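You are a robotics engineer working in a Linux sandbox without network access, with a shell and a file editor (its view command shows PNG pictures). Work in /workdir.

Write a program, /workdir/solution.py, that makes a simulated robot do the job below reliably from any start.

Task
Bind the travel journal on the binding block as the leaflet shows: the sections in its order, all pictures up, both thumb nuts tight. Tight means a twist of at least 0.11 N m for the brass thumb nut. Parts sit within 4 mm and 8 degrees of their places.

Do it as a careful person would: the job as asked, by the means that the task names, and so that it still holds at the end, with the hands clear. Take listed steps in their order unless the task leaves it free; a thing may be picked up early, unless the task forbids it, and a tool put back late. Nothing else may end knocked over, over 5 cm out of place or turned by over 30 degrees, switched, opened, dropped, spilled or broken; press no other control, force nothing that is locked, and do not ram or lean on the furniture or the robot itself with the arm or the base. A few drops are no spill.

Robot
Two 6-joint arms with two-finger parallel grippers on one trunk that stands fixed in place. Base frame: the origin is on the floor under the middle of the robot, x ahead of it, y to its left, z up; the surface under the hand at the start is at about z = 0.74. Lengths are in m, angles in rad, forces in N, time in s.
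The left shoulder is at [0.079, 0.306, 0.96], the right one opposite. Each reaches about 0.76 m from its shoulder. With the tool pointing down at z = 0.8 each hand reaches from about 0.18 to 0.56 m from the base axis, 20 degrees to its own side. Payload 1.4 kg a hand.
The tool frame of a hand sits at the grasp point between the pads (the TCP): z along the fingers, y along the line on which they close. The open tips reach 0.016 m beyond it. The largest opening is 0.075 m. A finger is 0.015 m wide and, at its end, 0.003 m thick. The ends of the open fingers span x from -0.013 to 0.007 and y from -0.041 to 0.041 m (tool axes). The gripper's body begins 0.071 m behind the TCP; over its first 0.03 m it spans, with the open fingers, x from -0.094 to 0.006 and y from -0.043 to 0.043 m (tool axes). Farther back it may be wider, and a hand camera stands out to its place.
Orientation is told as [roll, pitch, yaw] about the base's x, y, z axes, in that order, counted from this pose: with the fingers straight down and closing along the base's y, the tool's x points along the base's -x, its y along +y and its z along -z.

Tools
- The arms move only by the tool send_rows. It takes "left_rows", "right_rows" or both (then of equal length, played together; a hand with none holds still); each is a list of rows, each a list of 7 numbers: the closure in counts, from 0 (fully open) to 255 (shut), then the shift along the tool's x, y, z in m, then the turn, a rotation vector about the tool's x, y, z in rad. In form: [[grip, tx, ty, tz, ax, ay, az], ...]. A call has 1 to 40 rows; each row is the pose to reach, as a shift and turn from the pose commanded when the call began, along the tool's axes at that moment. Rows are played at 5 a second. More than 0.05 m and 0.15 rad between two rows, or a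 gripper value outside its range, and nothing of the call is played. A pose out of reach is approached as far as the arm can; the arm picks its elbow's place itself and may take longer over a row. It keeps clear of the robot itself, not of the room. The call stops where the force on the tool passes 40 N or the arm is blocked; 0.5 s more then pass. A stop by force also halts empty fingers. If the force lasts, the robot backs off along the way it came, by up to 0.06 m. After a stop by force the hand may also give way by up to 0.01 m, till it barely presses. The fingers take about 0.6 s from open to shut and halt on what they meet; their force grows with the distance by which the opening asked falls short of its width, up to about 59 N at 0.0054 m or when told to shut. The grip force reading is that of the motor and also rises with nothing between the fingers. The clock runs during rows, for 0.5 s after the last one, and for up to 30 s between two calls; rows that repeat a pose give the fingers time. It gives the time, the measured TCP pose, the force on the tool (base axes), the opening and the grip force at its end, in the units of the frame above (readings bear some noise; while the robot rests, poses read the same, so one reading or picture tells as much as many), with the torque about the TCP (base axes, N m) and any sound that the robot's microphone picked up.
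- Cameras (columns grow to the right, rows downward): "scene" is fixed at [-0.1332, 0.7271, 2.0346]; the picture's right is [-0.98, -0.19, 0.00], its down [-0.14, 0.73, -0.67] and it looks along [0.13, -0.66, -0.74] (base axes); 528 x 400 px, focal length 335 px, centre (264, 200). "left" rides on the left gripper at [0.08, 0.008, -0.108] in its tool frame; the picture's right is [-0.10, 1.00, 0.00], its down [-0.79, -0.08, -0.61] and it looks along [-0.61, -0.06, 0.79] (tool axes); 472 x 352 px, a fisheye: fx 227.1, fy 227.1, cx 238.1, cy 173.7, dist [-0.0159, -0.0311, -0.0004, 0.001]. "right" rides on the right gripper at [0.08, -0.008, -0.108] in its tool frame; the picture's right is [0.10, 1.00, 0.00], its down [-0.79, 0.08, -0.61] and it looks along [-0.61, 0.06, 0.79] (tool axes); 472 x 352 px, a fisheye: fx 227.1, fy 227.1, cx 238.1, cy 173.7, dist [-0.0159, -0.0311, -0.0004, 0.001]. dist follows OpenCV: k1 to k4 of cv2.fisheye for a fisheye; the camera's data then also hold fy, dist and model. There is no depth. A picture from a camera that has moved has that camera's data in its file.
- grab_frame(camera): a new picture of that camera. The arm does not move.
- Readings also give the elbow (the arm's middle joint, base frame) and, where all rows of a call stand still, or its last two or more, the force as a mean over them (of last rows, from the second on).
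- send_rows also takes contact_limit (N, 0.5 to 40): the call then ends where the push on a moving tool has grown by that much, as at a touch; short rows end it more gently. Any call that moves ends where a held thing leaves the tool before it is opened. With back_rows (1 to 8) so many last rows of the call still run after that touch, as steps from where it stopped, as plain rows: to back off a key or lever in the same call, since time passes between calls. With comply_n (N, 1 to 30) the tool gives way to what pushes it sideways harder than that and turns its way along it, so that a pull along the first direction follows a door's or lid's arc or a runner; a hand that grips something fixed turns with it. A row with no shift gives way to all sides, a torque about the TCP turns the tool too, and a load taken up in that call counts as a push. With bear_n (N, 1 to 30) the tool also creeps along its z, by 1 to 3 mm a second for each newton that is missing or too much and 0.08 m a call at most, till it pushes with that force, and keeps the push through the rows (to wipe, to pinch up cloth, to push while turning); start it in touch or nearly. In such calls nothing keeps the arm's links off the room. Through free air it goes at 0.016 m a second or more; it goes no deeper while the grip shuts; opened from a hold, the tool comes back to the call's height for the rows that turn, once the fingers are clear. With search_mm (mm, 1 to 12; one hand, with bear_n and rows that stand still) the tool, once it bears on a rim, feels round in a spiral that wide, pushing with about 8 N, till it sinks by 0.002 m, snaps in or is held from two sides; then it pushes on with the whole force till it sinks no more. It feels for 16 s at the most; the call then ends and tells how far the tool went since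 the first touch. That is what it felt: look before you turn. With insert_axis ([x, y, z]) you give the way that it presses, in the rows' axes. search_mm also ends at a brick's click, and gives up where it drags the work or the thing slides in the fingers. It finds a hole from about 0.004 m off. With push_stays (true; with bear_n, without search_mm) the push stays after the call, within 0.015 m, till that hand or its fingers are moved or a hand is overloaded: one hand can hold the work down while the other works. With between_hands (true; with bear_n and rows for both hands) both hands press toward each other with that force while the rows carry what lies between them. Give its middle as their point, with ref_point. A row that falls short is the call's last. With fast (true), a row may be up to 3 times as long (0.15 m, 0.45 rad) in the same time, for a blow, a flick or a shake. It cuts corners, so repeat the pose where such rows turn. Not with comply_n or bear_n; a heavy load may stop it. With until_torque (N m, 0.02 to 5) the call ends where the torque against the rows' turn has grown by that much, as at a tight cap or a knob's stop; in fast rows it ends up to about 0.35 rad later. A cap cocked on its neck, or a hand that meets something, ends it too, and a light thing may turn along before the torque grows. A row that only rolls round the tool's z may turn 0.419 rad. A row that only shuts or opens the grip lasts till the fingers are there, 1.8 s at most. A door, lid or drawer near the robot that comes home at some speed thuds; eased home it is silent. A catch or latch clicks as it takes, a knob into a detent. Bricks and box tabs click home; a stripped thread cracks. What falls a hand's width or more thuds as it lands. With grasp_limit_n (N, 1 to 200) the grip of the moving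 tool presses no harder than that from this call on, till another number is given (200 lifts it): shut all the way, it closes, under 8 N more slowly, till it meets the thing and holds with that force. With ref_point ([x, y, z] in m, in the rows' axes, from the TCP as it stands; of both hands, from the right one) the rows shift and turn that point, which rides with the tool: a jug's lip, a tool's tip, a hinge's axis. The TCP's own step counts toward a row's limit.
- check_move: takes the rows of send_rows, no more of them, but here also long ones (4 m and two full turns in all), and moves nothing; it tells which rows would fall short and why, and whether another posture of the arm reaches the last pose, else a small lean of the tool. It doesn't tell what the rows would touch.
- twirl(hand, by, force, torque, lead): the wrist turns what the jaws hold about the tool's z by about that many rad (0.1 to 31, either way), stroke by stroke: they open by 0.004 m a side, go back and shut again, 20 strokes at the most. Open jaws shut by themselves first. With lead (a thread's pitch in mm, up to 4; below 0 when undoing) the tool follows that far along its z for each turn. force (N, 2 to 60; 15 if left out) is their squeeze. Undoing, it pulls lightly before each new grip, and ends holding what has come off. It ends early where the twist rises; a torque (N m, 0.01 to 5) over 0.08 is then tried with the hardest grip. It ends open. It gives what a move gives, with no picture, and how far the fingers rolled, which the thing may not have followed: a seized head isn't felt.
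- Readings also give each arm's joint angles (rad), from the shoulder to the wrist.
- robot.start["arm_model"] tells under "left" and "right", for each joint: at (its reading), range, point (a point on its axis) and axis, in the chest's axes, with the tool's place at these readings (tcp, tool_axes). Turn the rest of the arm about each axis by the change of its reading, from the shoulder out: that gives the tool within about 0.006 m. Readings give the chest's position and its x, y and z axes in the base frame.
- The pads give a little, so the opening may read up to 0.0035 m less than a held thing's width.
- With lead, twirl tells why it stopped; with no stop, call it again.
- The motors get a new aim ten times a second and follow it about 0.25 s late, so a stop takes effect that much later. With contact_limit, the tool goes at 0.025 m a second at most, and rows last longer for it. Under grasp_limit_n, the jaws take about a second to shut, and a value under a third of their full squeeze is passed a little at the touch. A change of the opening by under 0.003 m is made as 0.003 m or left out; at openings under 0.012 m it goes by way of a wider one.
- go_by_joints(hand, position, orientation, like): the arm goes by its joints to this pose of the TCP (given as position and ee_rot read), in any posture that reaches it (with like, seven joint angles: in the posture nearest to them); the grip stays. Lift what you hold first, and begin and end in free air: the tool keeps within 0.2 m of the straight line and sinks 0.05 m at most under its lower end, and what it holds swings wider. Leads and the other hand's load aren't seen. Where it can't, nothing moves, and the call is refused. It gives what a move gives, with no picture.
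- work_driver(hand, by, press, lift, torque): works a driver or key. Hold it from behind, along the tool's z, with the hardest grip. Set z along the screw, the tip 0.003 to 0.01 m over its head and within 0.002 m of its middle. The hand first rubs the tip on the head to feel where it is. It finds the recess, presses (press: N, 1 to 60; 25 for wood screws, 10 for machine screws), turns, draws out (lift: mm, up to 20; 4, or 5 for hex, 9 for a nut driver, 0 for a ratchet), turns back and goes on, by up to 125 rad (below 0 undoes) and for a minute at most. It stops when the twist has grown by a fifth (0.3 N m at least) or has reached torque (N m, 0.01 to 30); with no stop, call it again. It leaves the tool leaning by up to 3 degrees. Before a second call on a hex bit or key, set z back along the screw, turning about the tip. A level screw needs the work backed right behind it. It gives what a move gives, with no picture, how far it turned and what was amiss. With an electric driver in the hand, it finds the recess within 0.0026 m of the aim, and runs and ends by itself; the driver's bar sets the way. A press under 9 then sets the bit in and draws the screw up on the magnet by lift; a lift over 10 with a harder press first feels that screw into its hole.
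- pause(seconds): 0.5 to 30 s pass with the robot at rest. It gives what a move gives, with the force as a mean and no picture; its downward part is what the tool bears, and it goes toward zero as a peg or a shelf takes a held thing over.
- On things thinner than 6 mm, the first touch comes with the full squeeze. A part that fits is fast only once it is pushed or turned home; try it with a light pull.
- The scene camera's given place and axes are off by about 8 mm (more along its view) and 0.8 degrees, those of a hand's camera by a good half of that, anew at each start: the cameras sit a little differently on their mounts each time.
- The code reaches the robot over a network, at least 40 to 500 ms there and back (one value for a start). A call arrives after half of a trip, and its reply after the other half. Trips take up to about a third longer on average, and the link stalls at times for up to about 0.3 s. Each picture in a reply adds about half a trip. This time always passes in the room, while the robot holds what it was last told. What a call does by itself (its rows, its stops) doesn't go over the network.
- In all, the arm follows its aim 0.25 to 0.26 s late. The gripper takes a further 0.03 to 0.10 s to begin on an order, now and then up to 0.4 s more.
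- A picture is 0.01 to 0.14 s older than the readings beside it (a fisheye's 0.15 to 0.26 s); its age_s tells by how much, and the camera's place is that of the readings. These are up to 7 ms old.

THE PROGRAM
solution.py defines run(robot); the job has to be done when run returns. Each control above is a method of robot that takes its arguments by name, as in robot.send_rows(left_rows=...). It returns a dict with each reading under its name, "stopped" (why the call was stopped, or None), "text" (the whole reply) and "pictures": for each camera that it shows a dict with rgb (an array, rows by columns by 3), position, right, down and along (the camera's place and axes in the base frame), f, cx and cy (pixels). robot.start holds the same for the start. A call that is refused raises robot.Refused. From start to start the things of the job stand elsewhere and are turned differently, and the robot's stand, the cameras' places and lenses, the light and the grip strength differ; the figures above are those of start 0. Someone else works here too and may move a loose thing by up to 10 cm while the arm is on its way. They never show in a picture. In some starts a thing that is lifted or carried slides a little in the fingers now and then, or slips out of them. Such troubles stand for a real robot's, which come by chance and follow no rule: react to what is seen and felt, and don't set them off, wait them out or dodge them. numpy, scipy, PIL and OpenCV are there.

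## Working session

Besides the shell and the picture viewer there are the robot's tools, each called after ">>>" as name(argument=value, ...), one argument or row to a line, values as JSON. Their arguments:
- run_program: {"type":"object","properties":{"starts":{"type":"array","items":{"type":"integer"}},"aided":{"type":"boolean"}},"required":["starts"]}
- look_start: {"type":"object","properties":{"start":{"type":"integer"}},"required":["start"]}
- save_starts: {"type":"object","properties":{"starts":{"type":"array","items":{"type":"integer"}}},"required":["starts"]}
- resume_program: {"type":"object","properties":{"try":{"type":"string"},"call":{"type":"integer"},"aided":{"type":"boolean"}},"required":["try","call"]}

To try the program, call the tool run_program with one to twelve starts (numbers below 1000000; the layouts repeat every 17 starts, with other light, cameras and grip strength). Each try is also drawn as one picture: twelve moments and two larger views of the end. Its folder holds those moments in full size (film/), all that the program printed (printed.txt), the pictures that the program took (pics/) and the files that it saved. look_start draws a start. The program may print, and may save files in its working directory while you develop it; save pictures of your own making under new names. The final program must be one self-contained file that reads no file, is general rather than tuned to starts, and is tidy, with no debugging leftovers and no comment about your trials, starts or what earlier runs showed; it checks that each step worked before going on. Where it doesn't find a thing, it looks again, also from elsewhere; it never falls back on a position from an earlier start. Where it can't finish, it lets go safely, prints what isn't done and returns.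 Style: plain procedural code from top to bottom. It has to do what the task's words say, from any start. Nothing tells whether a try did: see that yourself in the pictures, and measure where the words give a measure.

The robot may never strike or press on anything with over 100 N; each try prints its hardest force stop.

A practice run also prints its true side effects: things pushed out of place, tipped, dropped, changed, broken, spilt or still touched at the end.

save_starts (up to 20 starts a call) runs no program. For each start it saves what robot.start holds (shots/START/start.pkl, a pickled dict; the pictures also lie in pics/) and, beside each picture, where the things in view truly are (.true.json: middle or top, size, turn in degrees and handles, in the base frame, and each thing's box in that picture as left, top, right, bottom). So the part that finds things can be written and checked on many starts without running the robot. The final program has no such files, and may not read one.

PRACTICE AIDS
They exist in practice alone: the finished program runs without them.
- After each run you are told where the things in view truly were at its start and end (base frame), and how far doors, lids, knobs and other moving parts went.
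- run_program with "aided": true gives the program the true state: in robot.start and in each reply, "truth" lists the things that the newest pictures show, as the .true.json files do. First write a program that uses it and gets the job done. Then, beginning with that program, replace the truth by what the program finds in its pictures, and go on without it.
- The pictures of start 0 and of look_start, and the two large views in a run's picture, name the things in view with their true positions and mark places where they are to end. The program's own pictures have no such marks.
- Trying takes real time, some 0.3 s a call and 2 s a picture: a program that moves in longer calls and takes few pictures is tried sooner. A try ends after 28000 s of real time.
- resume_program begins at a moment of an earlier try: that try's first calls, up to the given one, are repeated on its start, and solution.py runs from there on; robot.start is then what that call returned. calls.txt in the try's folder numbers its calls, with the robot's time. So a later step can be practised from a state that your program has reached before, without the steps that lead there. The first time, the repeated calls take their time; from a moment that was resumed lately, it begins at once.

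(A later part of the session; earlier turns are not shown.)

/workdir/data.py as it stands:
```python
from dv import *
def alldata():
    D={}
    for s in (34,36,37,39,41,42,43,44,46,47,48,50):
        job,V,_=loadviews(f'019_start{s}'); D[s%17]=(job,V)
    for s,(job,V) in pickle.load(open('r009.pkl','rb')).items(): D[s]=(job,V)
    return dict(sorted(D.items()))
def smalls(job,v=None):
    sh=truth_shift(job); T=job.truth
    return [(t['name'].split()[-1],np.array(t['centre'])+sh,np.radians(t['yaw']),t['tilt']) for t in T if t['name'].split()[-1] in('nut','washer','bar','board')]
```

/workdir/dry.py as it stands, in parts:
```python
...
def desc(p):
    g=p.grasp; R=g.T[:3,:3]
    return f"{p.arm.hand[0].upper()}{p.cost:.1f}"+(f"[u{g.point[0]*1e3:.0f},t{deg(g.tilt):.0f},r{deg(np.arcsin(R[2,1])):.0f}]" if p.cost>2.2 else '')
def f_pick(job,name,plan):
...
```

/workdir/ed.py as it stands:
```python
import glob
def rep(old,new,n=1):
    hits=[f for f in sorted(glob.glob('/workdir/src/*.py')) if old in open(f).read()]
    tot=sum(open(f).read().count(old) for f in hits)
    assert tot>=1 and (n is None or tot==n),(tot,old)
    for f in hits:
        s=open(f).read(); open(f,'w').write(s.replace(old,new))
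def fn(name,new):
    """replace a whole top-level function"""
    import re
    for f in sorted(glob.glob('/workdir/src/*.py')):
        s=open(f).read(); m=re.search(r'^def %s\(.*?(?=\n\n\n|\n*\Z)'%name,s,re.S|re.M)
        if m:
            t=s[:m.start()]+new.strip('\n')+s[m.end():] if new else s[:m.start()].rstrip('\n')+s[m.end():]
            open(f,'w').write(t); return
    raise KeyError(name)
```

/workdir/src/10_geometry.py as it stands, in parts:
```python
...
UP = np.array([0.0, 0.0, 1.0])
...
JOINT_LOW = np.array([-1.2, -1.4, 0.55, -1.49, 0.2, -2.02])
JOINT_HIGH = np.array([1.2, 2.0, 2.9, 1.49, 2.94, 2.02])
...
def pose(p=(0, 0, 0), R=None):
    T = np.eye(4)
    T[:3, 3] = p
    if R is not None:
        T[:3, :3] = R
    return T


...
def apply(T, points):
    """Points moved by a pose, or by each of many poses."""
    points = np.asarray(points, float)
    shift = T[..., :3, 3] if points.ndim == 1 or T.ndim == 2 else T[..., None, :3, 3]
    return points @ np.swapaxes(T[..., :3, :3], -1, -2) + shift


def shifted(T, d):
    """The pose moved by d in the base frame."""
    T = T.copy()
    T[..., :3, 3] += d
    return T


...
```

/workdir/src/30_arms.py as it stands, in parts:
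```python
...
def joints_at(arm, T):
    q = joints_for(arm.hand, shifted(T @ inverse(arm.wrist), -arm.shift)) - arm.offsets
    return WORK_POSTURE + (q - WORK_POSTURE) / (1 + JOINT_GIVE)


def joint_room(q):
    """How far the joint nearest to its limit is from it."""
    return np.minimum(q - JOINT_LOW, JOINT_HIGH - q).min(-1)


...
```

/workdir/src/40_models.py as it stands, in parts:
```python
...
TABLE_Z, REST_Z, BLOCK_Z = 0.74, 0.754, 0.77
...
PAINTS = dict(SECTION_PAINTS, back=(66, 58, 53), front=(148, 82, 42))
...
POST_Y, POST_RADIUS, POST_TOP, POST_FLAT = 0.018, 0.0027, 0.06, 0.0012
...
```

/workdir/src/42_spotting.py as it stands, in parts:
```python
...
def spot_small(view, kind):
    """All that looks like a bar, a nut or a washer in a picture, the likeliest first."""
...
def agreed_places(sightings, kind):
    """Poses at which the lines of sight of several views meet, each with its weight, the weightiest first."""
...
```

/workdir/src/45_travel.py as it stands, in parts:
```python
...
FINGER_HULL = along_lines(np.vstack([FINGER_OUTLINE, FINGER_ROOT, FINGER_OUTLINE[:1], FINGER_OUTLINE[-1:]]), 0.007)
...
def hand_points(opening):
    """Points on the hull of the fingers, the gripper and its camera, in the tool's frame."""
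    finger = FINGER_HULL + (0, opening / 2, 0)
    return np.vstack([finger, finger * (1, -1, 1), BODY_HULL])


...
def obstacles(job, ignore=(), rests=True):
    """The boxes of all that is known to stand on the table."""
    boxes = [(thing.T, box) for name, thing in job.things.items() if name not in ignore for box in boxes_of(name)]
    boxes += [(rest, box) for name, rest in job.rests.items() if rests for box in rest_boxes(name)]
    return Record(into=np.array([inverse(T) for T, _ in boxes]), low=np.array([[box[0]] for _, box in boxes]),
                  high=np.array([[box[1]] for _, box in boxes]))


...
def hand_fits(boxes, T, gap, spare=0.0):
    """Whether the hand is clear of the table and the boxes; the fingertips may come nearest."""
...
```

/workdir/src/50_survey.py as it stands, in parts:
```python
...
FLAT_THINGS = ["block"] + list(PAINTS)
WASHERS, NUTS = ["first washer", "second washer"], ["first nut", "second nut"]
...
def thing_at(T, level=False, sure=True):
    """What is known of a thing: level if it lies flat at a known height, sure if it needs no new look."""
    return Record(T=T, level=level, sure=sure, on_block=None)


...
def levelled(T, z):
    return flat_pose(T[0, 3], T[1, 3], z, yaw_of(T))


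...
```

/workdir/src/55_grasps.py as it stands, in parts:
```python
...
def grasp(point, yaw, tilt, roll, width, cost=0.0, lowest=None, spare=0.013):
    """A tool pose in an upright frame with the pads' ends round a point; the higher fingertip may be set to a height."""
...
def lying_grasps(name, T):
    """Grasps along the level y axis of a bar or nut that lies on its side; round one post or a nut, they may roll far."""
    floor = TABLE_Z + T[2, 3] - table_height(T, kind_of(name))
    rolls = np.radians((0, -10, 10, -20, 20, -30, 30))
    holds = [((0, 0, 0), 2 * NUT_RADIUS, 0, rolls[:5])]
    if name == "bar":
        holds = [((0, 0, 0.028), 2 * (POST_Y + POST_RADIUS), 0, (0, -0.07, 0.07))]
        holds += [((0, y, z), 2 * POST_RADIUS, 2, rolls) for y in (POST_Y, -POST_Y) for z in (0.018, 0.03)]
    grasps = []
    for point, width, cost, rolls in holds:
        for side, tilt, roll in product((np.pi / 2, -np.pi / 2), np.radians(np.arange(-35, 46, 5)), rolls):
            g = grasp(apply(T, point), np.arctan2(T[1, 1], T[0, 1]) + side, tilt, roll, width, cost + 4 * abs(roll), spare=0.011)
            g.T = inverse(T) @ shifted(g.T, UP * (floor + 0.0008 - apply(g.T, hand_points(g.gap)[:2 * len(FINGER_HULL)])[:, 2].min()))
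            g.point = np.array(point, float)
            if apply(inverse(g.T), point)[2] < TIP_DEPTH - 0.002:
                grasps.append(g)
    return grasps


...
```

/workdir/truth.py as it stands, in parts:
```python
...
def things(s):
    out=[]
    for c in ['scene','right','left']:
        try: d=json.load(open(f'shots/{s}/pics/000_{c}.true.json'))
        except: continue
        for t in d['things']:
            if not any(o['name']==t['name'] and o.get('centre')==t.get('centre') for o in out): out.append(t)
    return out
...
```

View /workdir/v/a.png

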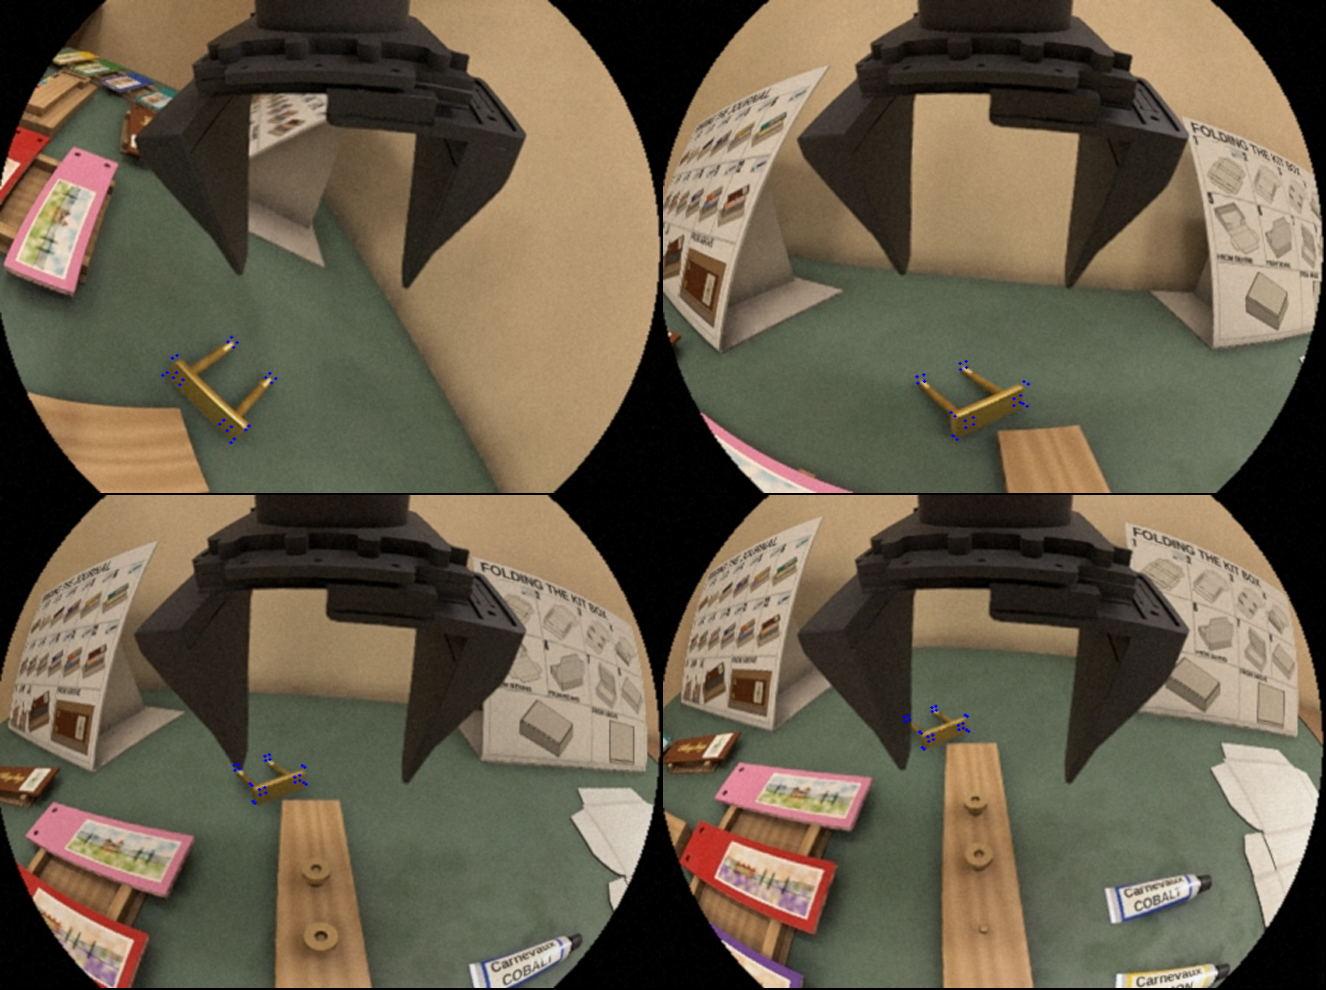

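```bash
cd /workdir && cat > l4b.py <<'E'
import dv
from data import *
D=alldata(); j0,V=D[4]
T=agreed_places([(v,f) for v in V if v.tag.startswith('survey') for f in spot_small(v,'bar')],'bar')[0].T
print(T[:3,3])
job=Record(arms=j0.arms,things={n:thing_at(j0.things[n].T) for n in FLAT_THINGS}); job.rests={n:levelled(job.things[n].T,REST_Z) for n in PAINTS}
job.things['bar']=thing_at(T); arm=job.arms['right']; arm.berth=.022
for k,c,yaw,tilt in smalls(j0):
    if k=='washer': job.things[WASHERS[WASHERS[0] in job.things]]=thing_at(pose(np.r_[c[:2],.7585]))
boxes=obstacles(job)
az=np.arctan2(T[1,1],T[0,1])
for label,point,width in (('ends',(0,0,.002),.054),('ends hi',(-.004,0,.002),.054),('L post',(0,.018,.02),.0054),('L post',(0,.018,.028),.0054),('both',(0,0,.014),.0414)):
    best=[]
    for dyaw,tilt,roll in product((0,-.15,-.3),np.radians(np.arange(30,61,3)),np.radians((0,5,-5,10,-10,20,-20))):
        g=grasp(apply(T,point),az-np.pi/2+dyaw,tilt,roll,width,spare=.011)
        low=apply(g.T,hand_points(g.gap)[:2*len(FINGER_HULL)])[:,2].min()
        P=shifted(g.T,UP*max(TABLE_Z+.0008-low,0))
        q=joints_at(arm,P)
        if hand_fits(boxes,P,g.gap): best.append((round(joint_room(q),2),dyaw,round(np.degrees(tilt)),round(np.degrees(roll)),round(1e3*(low-TABLE_Z),1),np.round(q,2)))
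    print(label,len(best))
    for b in sorted(best,key=lambda b:-b[0])[:3]+sorted([b for b in best if b[1]==0 and abs(b[3])<=5],key=lambda b:-b[0])[:3]: print('  ',*b)
print(JOINT_LOW,JOINT_HIGH)
E
python l4b.py
```

```text
[ 0.69 -0.16  0.75]
ends 148
   0.79 -0.15 51 -20 -11.1 [ 0.25  1.07  1.34 -0.27  1.54 -0.51]
   0.78 0 51 -20 -11.1 [ 0.21  1.07  1.33 -0.25  1.39 -0.62]
   0.72 0 48 -20 -11.1 [ 0.22  1.08  1.27 -0.16  1.43 -0.62]
   0.58 0 51 -5 -2.6 [ 0.15  1.15  1.13 -0.04  1.2  -0.48]
   0.5 0 48 -5 -2.6 [ 0.16  1.17  1.05  0.07  1.23 -0.5 ]
   0.41 0 45 -5 -2.6 [ 0.17  1.2   0.96  0.18  1.26 -0.51]
ends hi 152
   0.78 -0.15 51 -20 -7.1 [ 0.25  1.07  1.33 -0.27  1.54 -0.51]
   0.77 0 51 -20 -7.1 [ 0.21  1.07  1.32 -0.25  1.39 -0.62]
   0.72 0 48 -20 -7.1 [ 0.22  1.08  1.27 -0.16  1.43 -0.62]
   0.58 0 51 -5 1.3 [ 0.15  1.15  1.13 -0.03  1.2  -0.48]
   0.5 0 48 -5 1.3 [ 0.16  1.17  1.05  0.07  1.23 -0.5 ]
   0.5 0 51 0 4.3 [ 0.14  1.19  1.05  0.04  1.14 -0.44]
L post 29
   0.66 0 48 -20 -5.0 [ 0.27  1.13  1.21 -0.15  1.47 -0.59]
   0.53 -0.3 45 -20 -5.0 [ 0.34  1.17  1.08 -0.01  1.77 -0.35]
   0.42 -0.3 42 -20 -5.0 [ 0.34  1.21  0.97  0.11  1.79 -0.34]
   0.05 0 39 -5 -2.6 [ 0.23  1.36  0.6   0.47  1.35 -0.48]
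   -0.43 0 36 -5 -2.5 [ 0.24  1.53  0.12  0.83  1.38 -0.49]
   -1.28 0 33 -5 -2.4 [ 0.25  1.52 -0.73  1.75  1.4  -0.49]
L post 98
   0.46 -0.3 45 -20 -6.0 [ 0.34  1.21  1.01  0.03  1.78 -0.35]
   0.44 0 42 -20 -6.0 [ 0.3   1.2   0.99  0.08  1.54 -0.58]
   0.41 -0.15 42 -20 -6.0 [ 0.32  1.22  0.96  0.1   1.67 -0.46]
   0.12 0 42 -5 -3.7 [ 0.23  1.34  0.67  0.38  1.32 -0.47]
   -0.09 0 42 0 -2.8 [ 0.21  1.43  0.46  0.52  1.25 -0.44]
   -0.14 0 39 -5 -3.6 [ 0.24  1.45  0.41  0.57  1.35 -0.48]
both 96
   0.71 -0.15 51 -20 -10.5 [ 0.26  1.11  1.26 -0.23  1.55 -0.5 ]
   0.7 0 51 -20 -10.5 [ 0.22  1.11  1.25 -0.21  1.4  -0.61]
   0.64 0 48 -20 -10.4 [ 0.23  1.13  1.19 -0.12  1.44 -0.62]
   0.49 0 51 -5 -3.6 [ 0.17  1.2   1.04  0.01  1.21 -0.47]
   0.4 0 48 -5 -3.6 [ 0.17  1.22  0.95  0.12  1.24 -0.49]
   0.3 0 48 0 -1.1 [ 0.16  1.28  0.85  0.2   1.17 -0.45]
[-1.2  -1.4   0.55 -1.49  0.2  -2.02] [1.2  2.   2.9  1.49 2.94 2.02]
```

```bash
cd /workdir && python - <<'E'
from ed import *
rep("holds = [((0, 0, 0.028), 2 * (POST_Y + POST_RADIUS), 0, (0, -0.07, 0.07))]","holds = [((0, 0, z), 2 * (POST_Y + POST_RADIUS), cost, (0, -0.07, 0.07)) for z, cost in ((0.028, 0), (0.016, 0.3))]")
rep("np.radians(np.arange(-35, 46, 5)), rolls):","np.radians(np.arange(-35, 51, 5)), rolls):")
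E
sed -i 's/if p.cost>2.2 else/if p.cost>2.2 or len(sys.argv)==2 else/' dry.py; python dry.py 4; python dry.py 1
```

```text
4 ba:>R10.1[u0,t50,r0] (0.35,-0.18L) >L5.8[u0,t40,r0] (0.35,-0.18) >R2.3[u0,t32,r0] (0.45,0.12) L0.0[u0,t8,r0] | ba:L0.0[u-18,t0,r0] | pu:L0.1[u-18,t0,r0] | ye:L0.5[u0,t-12,r0] | te:L0.7[u-18,t-24,r0] | re:L0.5[u-18,t24,r0] | gr:L0.3[u-18,t-12,r0] | pi:L1.7[u-33,t39,r3] | bl:L0.2[u-18,t0,r0] | or:L0.6[u-33,t24,r0] | fr:L1.0[u-18,t33,r0] | wa:>R1.5[u0,t0,r0] (0.32,-0.04) L1.3[u0,t10,r0] | wa:>R1.8[u0,t0,r0] (0.32,-0.04) L1.2[u0,t10,r0] | nu:>R1.4[u0,t0,r0] (0.32,-0.04) L0.1[u0,t0,r0] | nu:L0.4[u0,t-10,r0] | lt0:4.1 | lt0:4.1 8s
1 ba:>R1.5[u0,t8,r0] (0.42,0.02) L0.1[u0,t8,r0] | ba:L0.7[u-18,t33,r0] | pu:R1.0[u-18,t12,r0] | ye:L0.1[u-18,t0,r0] | te:L0.2[u-18,t0,r0] | re:R1.0[u-18,t12,r0] | gr:L0.1[u-18,t0,r0] | pi:R1.4[u-18,t24,r0] | bl:L0.1[u-18,t0,r0] | or:R1.0[u-18,t12,r0] | fr:L0.7[u-18,t24,r0] | wa:R0.9[u0,t-10,r0] | wa:R0.5[u0,t-10,r0] | nu:>R3.5[u0,t50,r0] (0.27,0.01) L0.2[u0,t0,r0] | nu:R0.6[u0,t-10,r0] | lt0:4.1 | lt0:4.1 2s
```

```bash
cd /workdir && python build.py && wc -l src/*.py solution.py && cat build.py && cat st.sh
```

```text
2654 lines
   155 src/10_geometry.py
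   314 src/20_camera.py
   293 src/30_arms.py
   223 src/40_models.py
   153 src/42_spotting.py
   166 src/45_travel.py
   144 src/50_survey.py
   194 src/52_finding.py
   289 src/55_grasps.py
   210 src/60_handling.py
   241 src/70_steps.py
    86 src/80_screwing.py
    38 src/90_run.py
  2654 solution.py
  5160 total
# build.py [final] | [resume RUN STEP] [stop STEP]
import glob,sys
s=''.join(open(f).read() for f in sorted(glob.glob('/workdir/src/*.py'))); a=sys.argv[1:]
if 'final' not in a:
    h=open('/workdir/harness.py').read()
    if 'resume' in a:
        i=a.index('resume'); h=h.replace('RESUME = None',f'RESUME = ({a[i+1]!r}, {int(a[i+2])})')
        import pickle; print('call',pickle.load(open(f'/workdir/runs/{a[i+1]}/ck_{a[i+2]}.pkl','rb'))[0])
    if 'stop' in a: h=h.replace('STOP_AFTER = None',f'STOP_AFTER = {int(a[a.index("stop")+1])}')
    s+='\n'+h
open('/workdir/solution.py','w').write(s); compile(s,'solution.py','exec'); print(len(s.splitlines()),'lines')
# st.sh RUN fromstep tostep : condensed trace between checkpoints
f=runs/$1/trace.txt
n=$(grep -n "checkpoint $2\$" $f | cut -d: -f1); m=$(grep -n "checkpoint $3\$" $f | cut -d: -f1); [ -z "$m" ] && m='$'
sed -n "${n},${m}p" $f | grep -v "fit_outline\|settle\|look_at_block${4:+\\|$4}" | cut -c1-125 | awk '/swing/ {s=s" "$NF; next} {if (s!="") print "   swing:" s; s=""; print}'
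```

```bash
cd /workdir && cat src/70_steps.py src/80_screwing.py src/90_run.py
```

```text
# ---------------------------------------------------------------- the bar, the plates and the rings

# Where to try next after a miss: along the line of sight and across it.
RETRIES = 1e-3 * np.array([(0, 0), (0, 0), (2, 0), (-2, 0), (0, 1.5), (0, -1.5), (4, 0), (-4, 0), (1, 0), (-1, 0)])
# Where to slide the bar on the pocket's rim: across its base and along it.
RUBS = 1e-3 * np.array([(0, 0), (3, 0), (-3, 0), (-3, 1.5), (3, 1.5), (3, -1.5), (-3, -1.5)])
POSTS_SPREAD = np.array([0.001, 0.001, 0.0003, 0.005, 0.005, 0.02])


def retry_offset(view, point, retry):
    toward = unit((view.T[:3, 3] - point) * (1, 1, 0))
    return retry[0] * toward + retry[1] * np.cross(UP, toward)


def too_high(arm, T, point):
    """How far a point of the held thing is above where it would be with the thing at T."""
    return apply(tool_of(arm) @ arm.held.T, point)[2] - apply(T, point)[2]


def enter(job, arm, T, point, depth):
    """Lowers the held thing through the pose where a point of it should enter, and on by depth.

    The shoulder alone brings it there, so that no other joint's friction can spoil the aim.
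    """
    at, height = apply(arm.held.T, point), apply(T, point)[2]
    q = arm.q + arm.play
    inside = sunk(arm, q, at, height - 0.0015)
    path = [q + share * (inside - q) for share in eased(abs(inside - q)[1], 0.005)]
    path += straight_path(arm, tool_at(arm, inside), shifted(tool_at(arm, inside), UP * (0.0015 - depth)), 0.02)
    follow(job, arm, path)


def line_up(job, arm, T, point, within):
    """Holds the held thing a little above a pose, so that a point of it is on target when the shoulder sinks."""
    goal, at = hold_at(arm, T), apply(arm.held.T, point)
    above = tool_at(arm, sunk(arm, joints_at(arm, goal), at, apply(T, point)[2] + 0.0045))
    move(job, arm, shifted(above, UP * 0.003), above, speed=0.05)
    settle(job, arm, goal, at, within, tries=6, ahead=True)


def look_at_block(job, arm):
    """A picture by the carrying hand, and the block's pose in it; once the posts stand on it, they show it too."""
    view = look(job, arm)
    see_held(job, view)
    seen = see_block(job, view)
    B = job.things["block"].T if seen is None else seen
    if arm.held.name != "bar":
        lowest, tips = stack_height(job) + 0.007, (0, 0, POST_TOP)
        fit = fit_outline(past_load(view), B @ POCKET, lambda eye: post_edges(eye, lowest), POSTS_SPREAD, (3, 2, 2))
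        if fit.support > 0.5:
            return view, between(shifted(B, apply(fit.T, tips) - apply(B @ POCKET, tips)), job.things["block"].T, 0.35)
    if seen is None:
        job.things["block"].sure = False
        raise RuntimeError("the block is not where it was")
    return view, B


def bar_is_seated(job):
    view = look_at(job, apply(job.things["block"].T @ POCKET, (0, 0, 0.03)), 0.07)
    B = see(job, past_things(job, view, ["bar"]), "block", seen=0.2)
    seat = (job.things["block"].T if B is None else B) @ POCKET
    fit = fit_small(placed(view), seat, "bar", (0.002, 0.002, 0.001, 0.05, 0.05, 0.04))
    posts = np.array([(0, y, z) for y in (POST_Y, -POST_Y) for z in (0, POST_TOP)])
    return fit.support > 0.6 and np.linalg.norm(apply(fit.T, posts) - apply(seat, posts), axis=1).max() < 0.0032


def stand_bar_on_block(job, goals):
    """Stands the bar on the block beside its pocket, where it rights itself and can be taken anew at a known height."""
    B = job.things["block"].T
    spots = [goal_at(B @ flat_pose(u, 0, 0.005, yaw), 3 * abs(u), 1, BLOCK_Z) for u in (-0.025, 0, 0.025, 0.05)
             for yaw in np.arange(24) * np.pi / 12]
    plan = fetch(job, "bar", stops_for(job, "bar", spots, goals, 0.03), 0.03)
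    travel(job, plan.arm, within_reach(plan.arm, hold_at(plan.arm, shifted(plan.goal.T, UP * 0.015))))
    plan.goal.T = look_at_block(job, plan.arm)[1] @ inverse(B) @ plan.goal.T
    put_down(job, plan.arm, plan.goal)


def rub_in(job, arm, T):
    """Sets the held bar down at T, on the pocket's rim, and slides it about by the wrist. Returns whether it sank."""
    at, start = arm.held.T[:3, 3], arm.q + arm.play
    pressed = sunk(arm, start, at, T[2, 3] - 0.005)
    _, axes, points = chain(arm.hand, pressed)
    levers = np.cross(axes, T[:3, 3] - points)[:, :2].T * (0, 0, 0, 1, 1, 0)
    for rub in RUBS:
        end = pressed + np.linalg.pinv(levers) @ T[:2, :2] @ rub
        follow(job, arm, [start + share * (end - start) for share in eased(np.abs(end - start).max(), 0.005)])
        if too_high(arm, T, (0, 0, 0)) < -0.0026:
            return True
        start = end
    return False


def set_bar(job):
    seats = [POCKET, POCKET @ flat_pose(0, 0, 0, np.pi)]
    goals = [goal_at(job.things["block"].T @ seat, slant_cost=4) for seat in seats]
    find(job, "bar")
    if abs(job.things["bar"].T[2, 3] - BLOCK_Z) > 0.002 or is_lying(job.things["bar"].T):
        stand_bar_on_block(job, goals)
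    goals = [goal_at(job.things["block"].T @ seat, slant_cost=4) for seat in seats]
    plan = fetch(job, "bar", goals, 0.03)
    arm, rim = plan.arm, seats[plan.goal is goals[1]] @ pose(-POCKET[2, 3] * UP)
    for retry in RETRIES[1:] * 0.6:
        travel(job, arm, hold_at(arm, shifted(job.things["block"].T @ rim, UP * 0.016)))
        view, B = look_at_block(job, arm)
        T = slid_to(view, B @ rim, BLOCK_Z)
        T = shifted(T, retry_offset(view, T[:3, 3], retry))
        line_up(job, arm, T, (0, 0, 0), (0.0007, 0.001, 0.035, 0.008))
        if rub_in(job, arm, T):
            break
    else:
        raise RuntimeError("the bar does not go into its pocket")
    let_go(job, arm)
    if not bar_is_seated(job):
        raise RuntimeError("the bar is not in its pocket")
    note_on_block(job, "bar", POCKET)


def beside(arm, T, B):
    """The tool pose moved off the block's side, toward the robot, so that the camera sees past the load."""
    across = B[:3, 1] * -np.sign(B[:3, 1] @ turn((0, 0, bearing(arm, T[:3, 3])[0]))[:, 0])
    options = np.array([shifted(T, way * across) for way in (0.09, 0.075, 0.06, -0.075)])
    return within_reach(arm, options[np.minimum(room_at(arm, options)[1], 0).argmax()])


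def plate_is_down(job, arm, name, seat):
    for view in (lambda: look(job, arm), lambda: look_at(job, apply(job.things["block"].T, seat[:3, 3]), 0.06)):
        T = job.things["block"].T @ seat
        fit = fit_outline(view(), T, outline_of(name), (0.003, 0.003, 0.002, 0.02, 0.02, 0.05), (8, 5, 3, 2, 2))
        if fit.support > 0.45 and np.linalg.norm(apply(fit.T, HOLES) - apply(T, HOLES), axis=1).max() < 0.005 and lean_of(fit.T) < 0.06:
            return True
    return False


def lay_plate(job, name):
    seat = pose((0, 0, stack_height(job) + thickness(name)))
    entry = POCKET[2, 3] + POST_TOP + thickness(name)
    plan = fetch(job, name, [goal_at(shifted(job.things["block"].T @ seat, UP * 0.013), slant_cost=1)], entry - seat[2, 3] - 0.008)
    arm, holes = plan.arm, HOLES.mean(0)
    for retry in RETRIES:
        B = job.things["block"].T
        travel(job, arm, beside(arm, hold_at(arm, B @ pose((0, 0, entry + 0.008))), B))
        view, B = look_at_block(job, arm)
        B = shifted(B, retry_offset(view, apply(B, holes), retry))
        travel(job, arm, within_reach(arm, hold_at(arm, B @ pose((0, 0, entry + 0.011)))), rest=0)
        for _ in range(3):
            line_up(job, arm, B @ pose((0, 0, entry)), holes, (0.0007, 0.001, 0.035, 0.015))
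            if see_held(job, look(job, arm)) < 0.0012:
                break
        tips = apply(hold_at(arm, np.eye(4)), hand_points(arm.opening))[:, 2].min()
        release = seat[2, 3] - thickness(name) - min(tips, -thickness(name) - 0.003) + 0.0015
        depth = np.clip(entry - release, 0.007, 0.01)
        enter(job, arm, B @ pose((0, 0, entry)), holes, depth)
        see_held(job, look(job, arm))
        if too_high(arm, B @ pose((0, 0, entry)), holes) < -0.55 * depth:
            break
        lift(job, arm, 0.01)
    else:
        raise RuntimeError("the %s does not go over the posts" % name)
    if release < entry - 0.012:
        move(job, arm, hold_at(arm, B @ pose((0, 0, release))), speed=0.04)
        if too_high(arm, B @ pose((0, 0, release)), holes) > 0.007:
            raise RuntimeError("the %s sticks on the posts" % name)
    let_go(job, arm)
    if not plate_is_down(job, arm, name, seat):
        raise RuntimeError("the %s does not lie on the stack" % name)
    note_on_block(job, name, seat)


def feel_nut(job, arm, R):
    """Stands the held nut on the front cover for a moment, to learn how low it sits in the fingers."""
    boxes, height = obstacles(job), stack_height(job) + NUT_HEIGHT / 2
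    spots = [pose(apply(job.things["block"].T, (u, 0, height)), R) for u in np.arange(-0.045, 0.03, 0.015)]
    T = min(spots, key=lambda T: 9 * (not hand_fits(boxes, hold_at(arm, T), arm.opening + 0.004))
            + min(strain(arm, hold_at(arm, T)[None], 0.01)[0], 5))
    travel(job, arm, within_reach(arm, hold_at(arm, shifted(T, UP * 0.012))), rest=0)
    move(job, arm, within_reach(arm, hold_at(arm, shifted(T, UP * -0.005))), speed=0.02)
    view, lower = look(job, arm), too_high(arm, T, (0, 0, 0))
    nut = tool_of(arm) @ arm.held.T
    arm.held.T = inverse(tool_of(arm)) @ slid_to(view, nut, nut[2, 3] - lower + np.clip(lower / 2, -0.001, 0.001))
    see_held(job, view)


def thread_ring(job, name, hole, half, lowest):
    """Puts a washer or a nut over a post and lets it go there; half is half its height, and lowest where it comes to rest."""
    tip = hole + (0, 0, POCKET[2, 3] + POST_TOP)
    spot = apply(job.things["block"].T, tip)
    plan = fetch(job, name, [goal_at(flat_pose(*spot, yaw), slant_cost=9) for yaw in np.arange(24) * np.pi / 12], half + 0.016)
    arm, R = plan.arm, plan.goal.T[:3, :3]
    if name in NUTS:
        feel_nut(job, arm, R)
    away = unit((spot - (hold_at(arm, plan.goal.T) @ arm.mount)[:3, 3]) * (1, 1, 0))
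    for retry in RETRIES:
        travel(job, arm, within_reach(arm, hold_at(arm, pose(spot + 0.008 * away + UP * (half + 0.02), R))))
        view, B = look_at_block(job, arm)
        spot = apply(B, tip) + retry_offset(view, apply(B, tip), retry)
        line_up(job, arm, pose(spot + UP * half, R), (0, 0, 0), (0.0005, 0.001, 0.05, 0.1))
        enter(job, arm, pose(spot + UP * half, R), (0, 0, 0), 0.007)
        if too_high(arm, pose(spot + UP * half), (0, 0, 0)) < -0.003:
            break
    else:
        raise RuntimeError("the %s does not go over its post" % name)
    let_go(job, arm, 0.015)
    seat = pose(hole + (0, 0, lowest))
    T = shifted(job.things["block"].T @ seat, (spot - apply(job.things["block"].T, tip)) * (0.5, 0.5, 0))
    for view in (lambda: look(job, arm), lambda: look_at(job, T[:3, 3], 0.04, 0.75)):
        fit = fit_small(view(), T, kind_of(name))
        if fit.support > 0.5 and np.linalg.norm(fit.T[:3, 3] - T[:3, 3]) < 0.0045:
            return note_on_block(job, name, seat)
    raise RuntimeError("the %s is not on its post" % name)


def put_washer(job, name, hole):
    thread_ring(job, name, hole, WASHER_HEIGHT / 2, stack_height(job) + WASHER_HEIGHT / 2)


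def put_nut(job, name, hole):
    thread_ring(job, name, hole, NUT_HEIGHT / 2, POCKET[2, 3] + POST_TOP)


def square_stack(job):
    """Evens up the stack's sides between the fingers."""
    find_block(job)
    B, width = job.things["block"].T, 2 * PLATE_HALF[1]
    grasps = [grasp((u, 0, 0.012), yaw, tilt, roll, width, 12 * (0.06 - u) + abs(tilt) + 20 * abs(roll), -0.001, spare=0.019)
              for u in np.arange(-0.03, 0.07, 0.015) for yaw in (0, np.pi) for tilt in np.radians((-24, -12, 0, 12, 24, 33))
              for roll in (0, -0.03, 0.03)]
    plan = plan_move(job, "block", None, grasps, [goal_at(B)], 0.045)
    if plan is None:
        return
    arm = plan.arm
    arm.gap = FULL_OPENING
    travel(job, arm, shifted(B @ plan.grasp.T, UP * 0.048))
    seen = see_block(job, look(job, arm))
    T = (B if seen is None else seen) @ plan.grasp.T
    move(job, arm, shifted(T, UP * 0.044), T, speed=0.04)
    settle(job, arm, T, within=(0.0007, 0.002, 0.015, 0.015), tries=3)
    set_grip(job, arm, 0, 10, 8)
    set_grip(job, arm, FULL_OPENING, rows=4)
    lift(job, arm, 0.048)


# ---------------------------------------------------------------- screwing the nuts down

THREAD_PITCH, NUT_GAP = 0.001, 0.026
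LIGHT_GRIP, FIRM_GRIP = 15, 55
SEATED_TWIST, TIGHT_TWIST = 0.105, 0.27


def round_nut(middle, yaw, tilt):
    """The tool pose with the fingertips on both sides of a nut."""
    return grasp(middle, yaw, tilt, 0, 2 * NUT_RADIUS, lowest=middle[2] - 0.0038).T


def plan_strokes(job, name):
    """The arm, tilt and range of yaws for the longest stroke round a nut."""
    middle, options = job.things[name].T[:3, 3], []
    boxes = obstacles(job, [name] + WASHERS)
    for arm in job.arms.values():
        yaws = bearing(arm, middle)[0] + np.arange(-2.4, 2.41, 0.06)
        for tilt in np.radians((0, 7, 14, 21, 28, 35)):
            poses = np.array([round_nut(middle - 0.004 * UP, yaw, tilt) for yaw in yaws])
            joints, room = room_at(arm, poses, NUT_GAP)
            able = (room > 0.03) & (joints[:, 2] > JOINT_LOW[2] + 0.15)
            able &= [fits and hand_fits(boxes, T, NUT_GAP, 0.001) for fits, T in zip(able, poses)]
            ends = np.flatnonzero(np.diff(np.r_[0, able, 0])).reshape(-1, 2)
            options += [Record(arm=arm, tilt=tilt, low=yaws[a], high=yaws[b - 1]) for a, b in ends]
    plan = max(options, key=lambda option: option.high - option.low - 2 * option.tilt, default=None)
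    if plan is None or plan.high - plan.low < 0.7:
        raise RuntimeError("no hand can turn the %s" % name)
    return plan


def swing(job, plan, middle, start, end, rate=0.14, rest=1):
    """Turns the hand round the nut. Returns the twist against a clockwise turn that is felt at the end."""
    path = [joints_at(plan.arm, round_nut(middle, start + share * (end - start), plan.tilt)) for share in eased(abs(end - start), rate)]
    follow(job, plan.arm, path, rest)
    return plan.arm.twist


def grip_nut(job, plan, name, middle, yaw, force):
    """Centres the open fingers on the nut by sight and shuts them. Returns the nut's middle."""
    arm = plan.arm
    fit = fit_outline(look(job, arm), pose(middle), nut_outline, (0.003, 0.003, 0.0003, 0.003, 0.003, 1), (6, 4, 2.5, 2))
    if fit.support > 0.5:
        middle = np.r_[fit.T[:2, 3], middle[2]]
    settle(job, arm, round_nut(middle, yaw, plan.tilt), PAD_POINT, (0.001, 0.001, 0.03, 0.1), 2)
    set_grip(job, arm, 0, force, 6)
    if not grips(arm, 2 * NUT_RADIUS):
        raise RuntimeError("the fingers missed the %s" % name)
    return middle


def tighten(job, name):
    """Runs a nut down with a light grip, which slips once it is seated, and tightens it with a firm one."""
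    find_block(job)
    plan, thing = plan_strokes(job, name), job.things[name]
    arm, middle = plan.arm, thing.T[:3, 3].copy()
    seated_z = BLOCK_Z + stack_height(job) + WASHER_HEIGHT + NUT_HEIGHT / 2
    arm.gap = NUT_GAP
    travel(job, arm, shifted(round_nut(middle, plan.high, plan.tilt), UP * 0.02))
    fit = fit_small(look(job, arm), thing.T, "nut", STANDING * (1, 1, 0.2, 1, 1, 1))
    if fit.support < 0.5:
        raise RuntimeError("the %s is not to be seen on its post" % name)
    middle[:2] = fit.T[:2, 3]
    move(job, arm, *(shifted(round_nut(middle, plan.high, plan.tilt), UP * z) for z in (0.014, 0)), speed=0.03)
    seated, turned, twist = middle[2] < seated_z + 0.0003, 0.0, 0.0
    while twist < TIGHT_TWIST:
        if turned > 11 * 2 * np.pi:
            raise RuntimeError("the %s does not get tight" % name)
        middle = grip_nut(job, plan, name, middle, plan.high, FIRM_GRIP if seated else LIGHT_GRIP)
        yaw = plan.high
        if seated:
            while twist < TIGHT_TWIST and yaw > plan.low + 0.07:
                step = min(0.07 if twist > SEATED_TWIST or yaw == plan.high else 0.14, yaw - plan.low)
                twist, yaw = swing(job, plan, middle, yaw, yaw - step, rest=2), yaw - step
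        else:
            seated, yaw = swing(job, plan, middle, yaw, plan.low) > SEATED_TWIST, plan.low
        set_grip(job, arm, NUT_GAP, rows=3)
        turned += plan.high - yaw
        middle[2] = max(middle[2] - THREAD_PITCH * (plan.high - yaw) / (2 * np.pi), seated_z)
        note_on_block(job, name, pose(np.r_[thing.on_block[:2, 3], middle[2] - BLOCK_Z]))
        if twist < TIGHT_TWIST:
            swing(job, plan, middle, yaw, plan.high)
    note_on_block(job, name, pose(np.r_[thing.on_block[:2, 3], seated_z - BLOCK_Z]))
    lift(job, arm, 0.025)


# ---------------------------------------------------------------- the job

def binding_steps(job):
    """The leaflet's steps: what each brings about, its routine and the routine's arguments."""
    return ([("the post bar in its pocket", set_bar)]
            + [("the %s %s laid on" % (name, "section" if name in SECTION_PAINTS else "cover"), lay_plate, name)
               for name in ["back"] + job.order + ["front"]]
            + [("the %s on" % name, put_washer, name, hole) for name, hole in zip(WASHERS, HOLES)]
            + [("the %s on" % name, put_nut, name, hole) for name, hole in zip(NUTS, HOLES)]
            + [("the stack evened up", square_stack)]
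            + [("the %s tight" % name, tighten, name) for name in NUTS + NUTS[:1]]
            + [("the stack evened up again", square_stack)])


def clear_away(job):
    free_hands(job)
    for arm in job.arms.values():
        park(job, arm)


def run(robot):
    job = new_job(robot)
    steps = [("the whole binding",)]
    try:
        persist(job, survey)
        steps = binding_steps(job)
        while steps:
            persist(job, *steps[0][1:])
            steps.pop(0)
        print("The journal is bound.")
    except RuntimeError as error:
        print("Stopped, as %s. Not done: %s." % (error, "; ".join(step[0] for step in steps)))
    try:
        persist(job, clear_away)
    except RuntimeError as error:
        print("The hands are not clear, as %s." % error)
```

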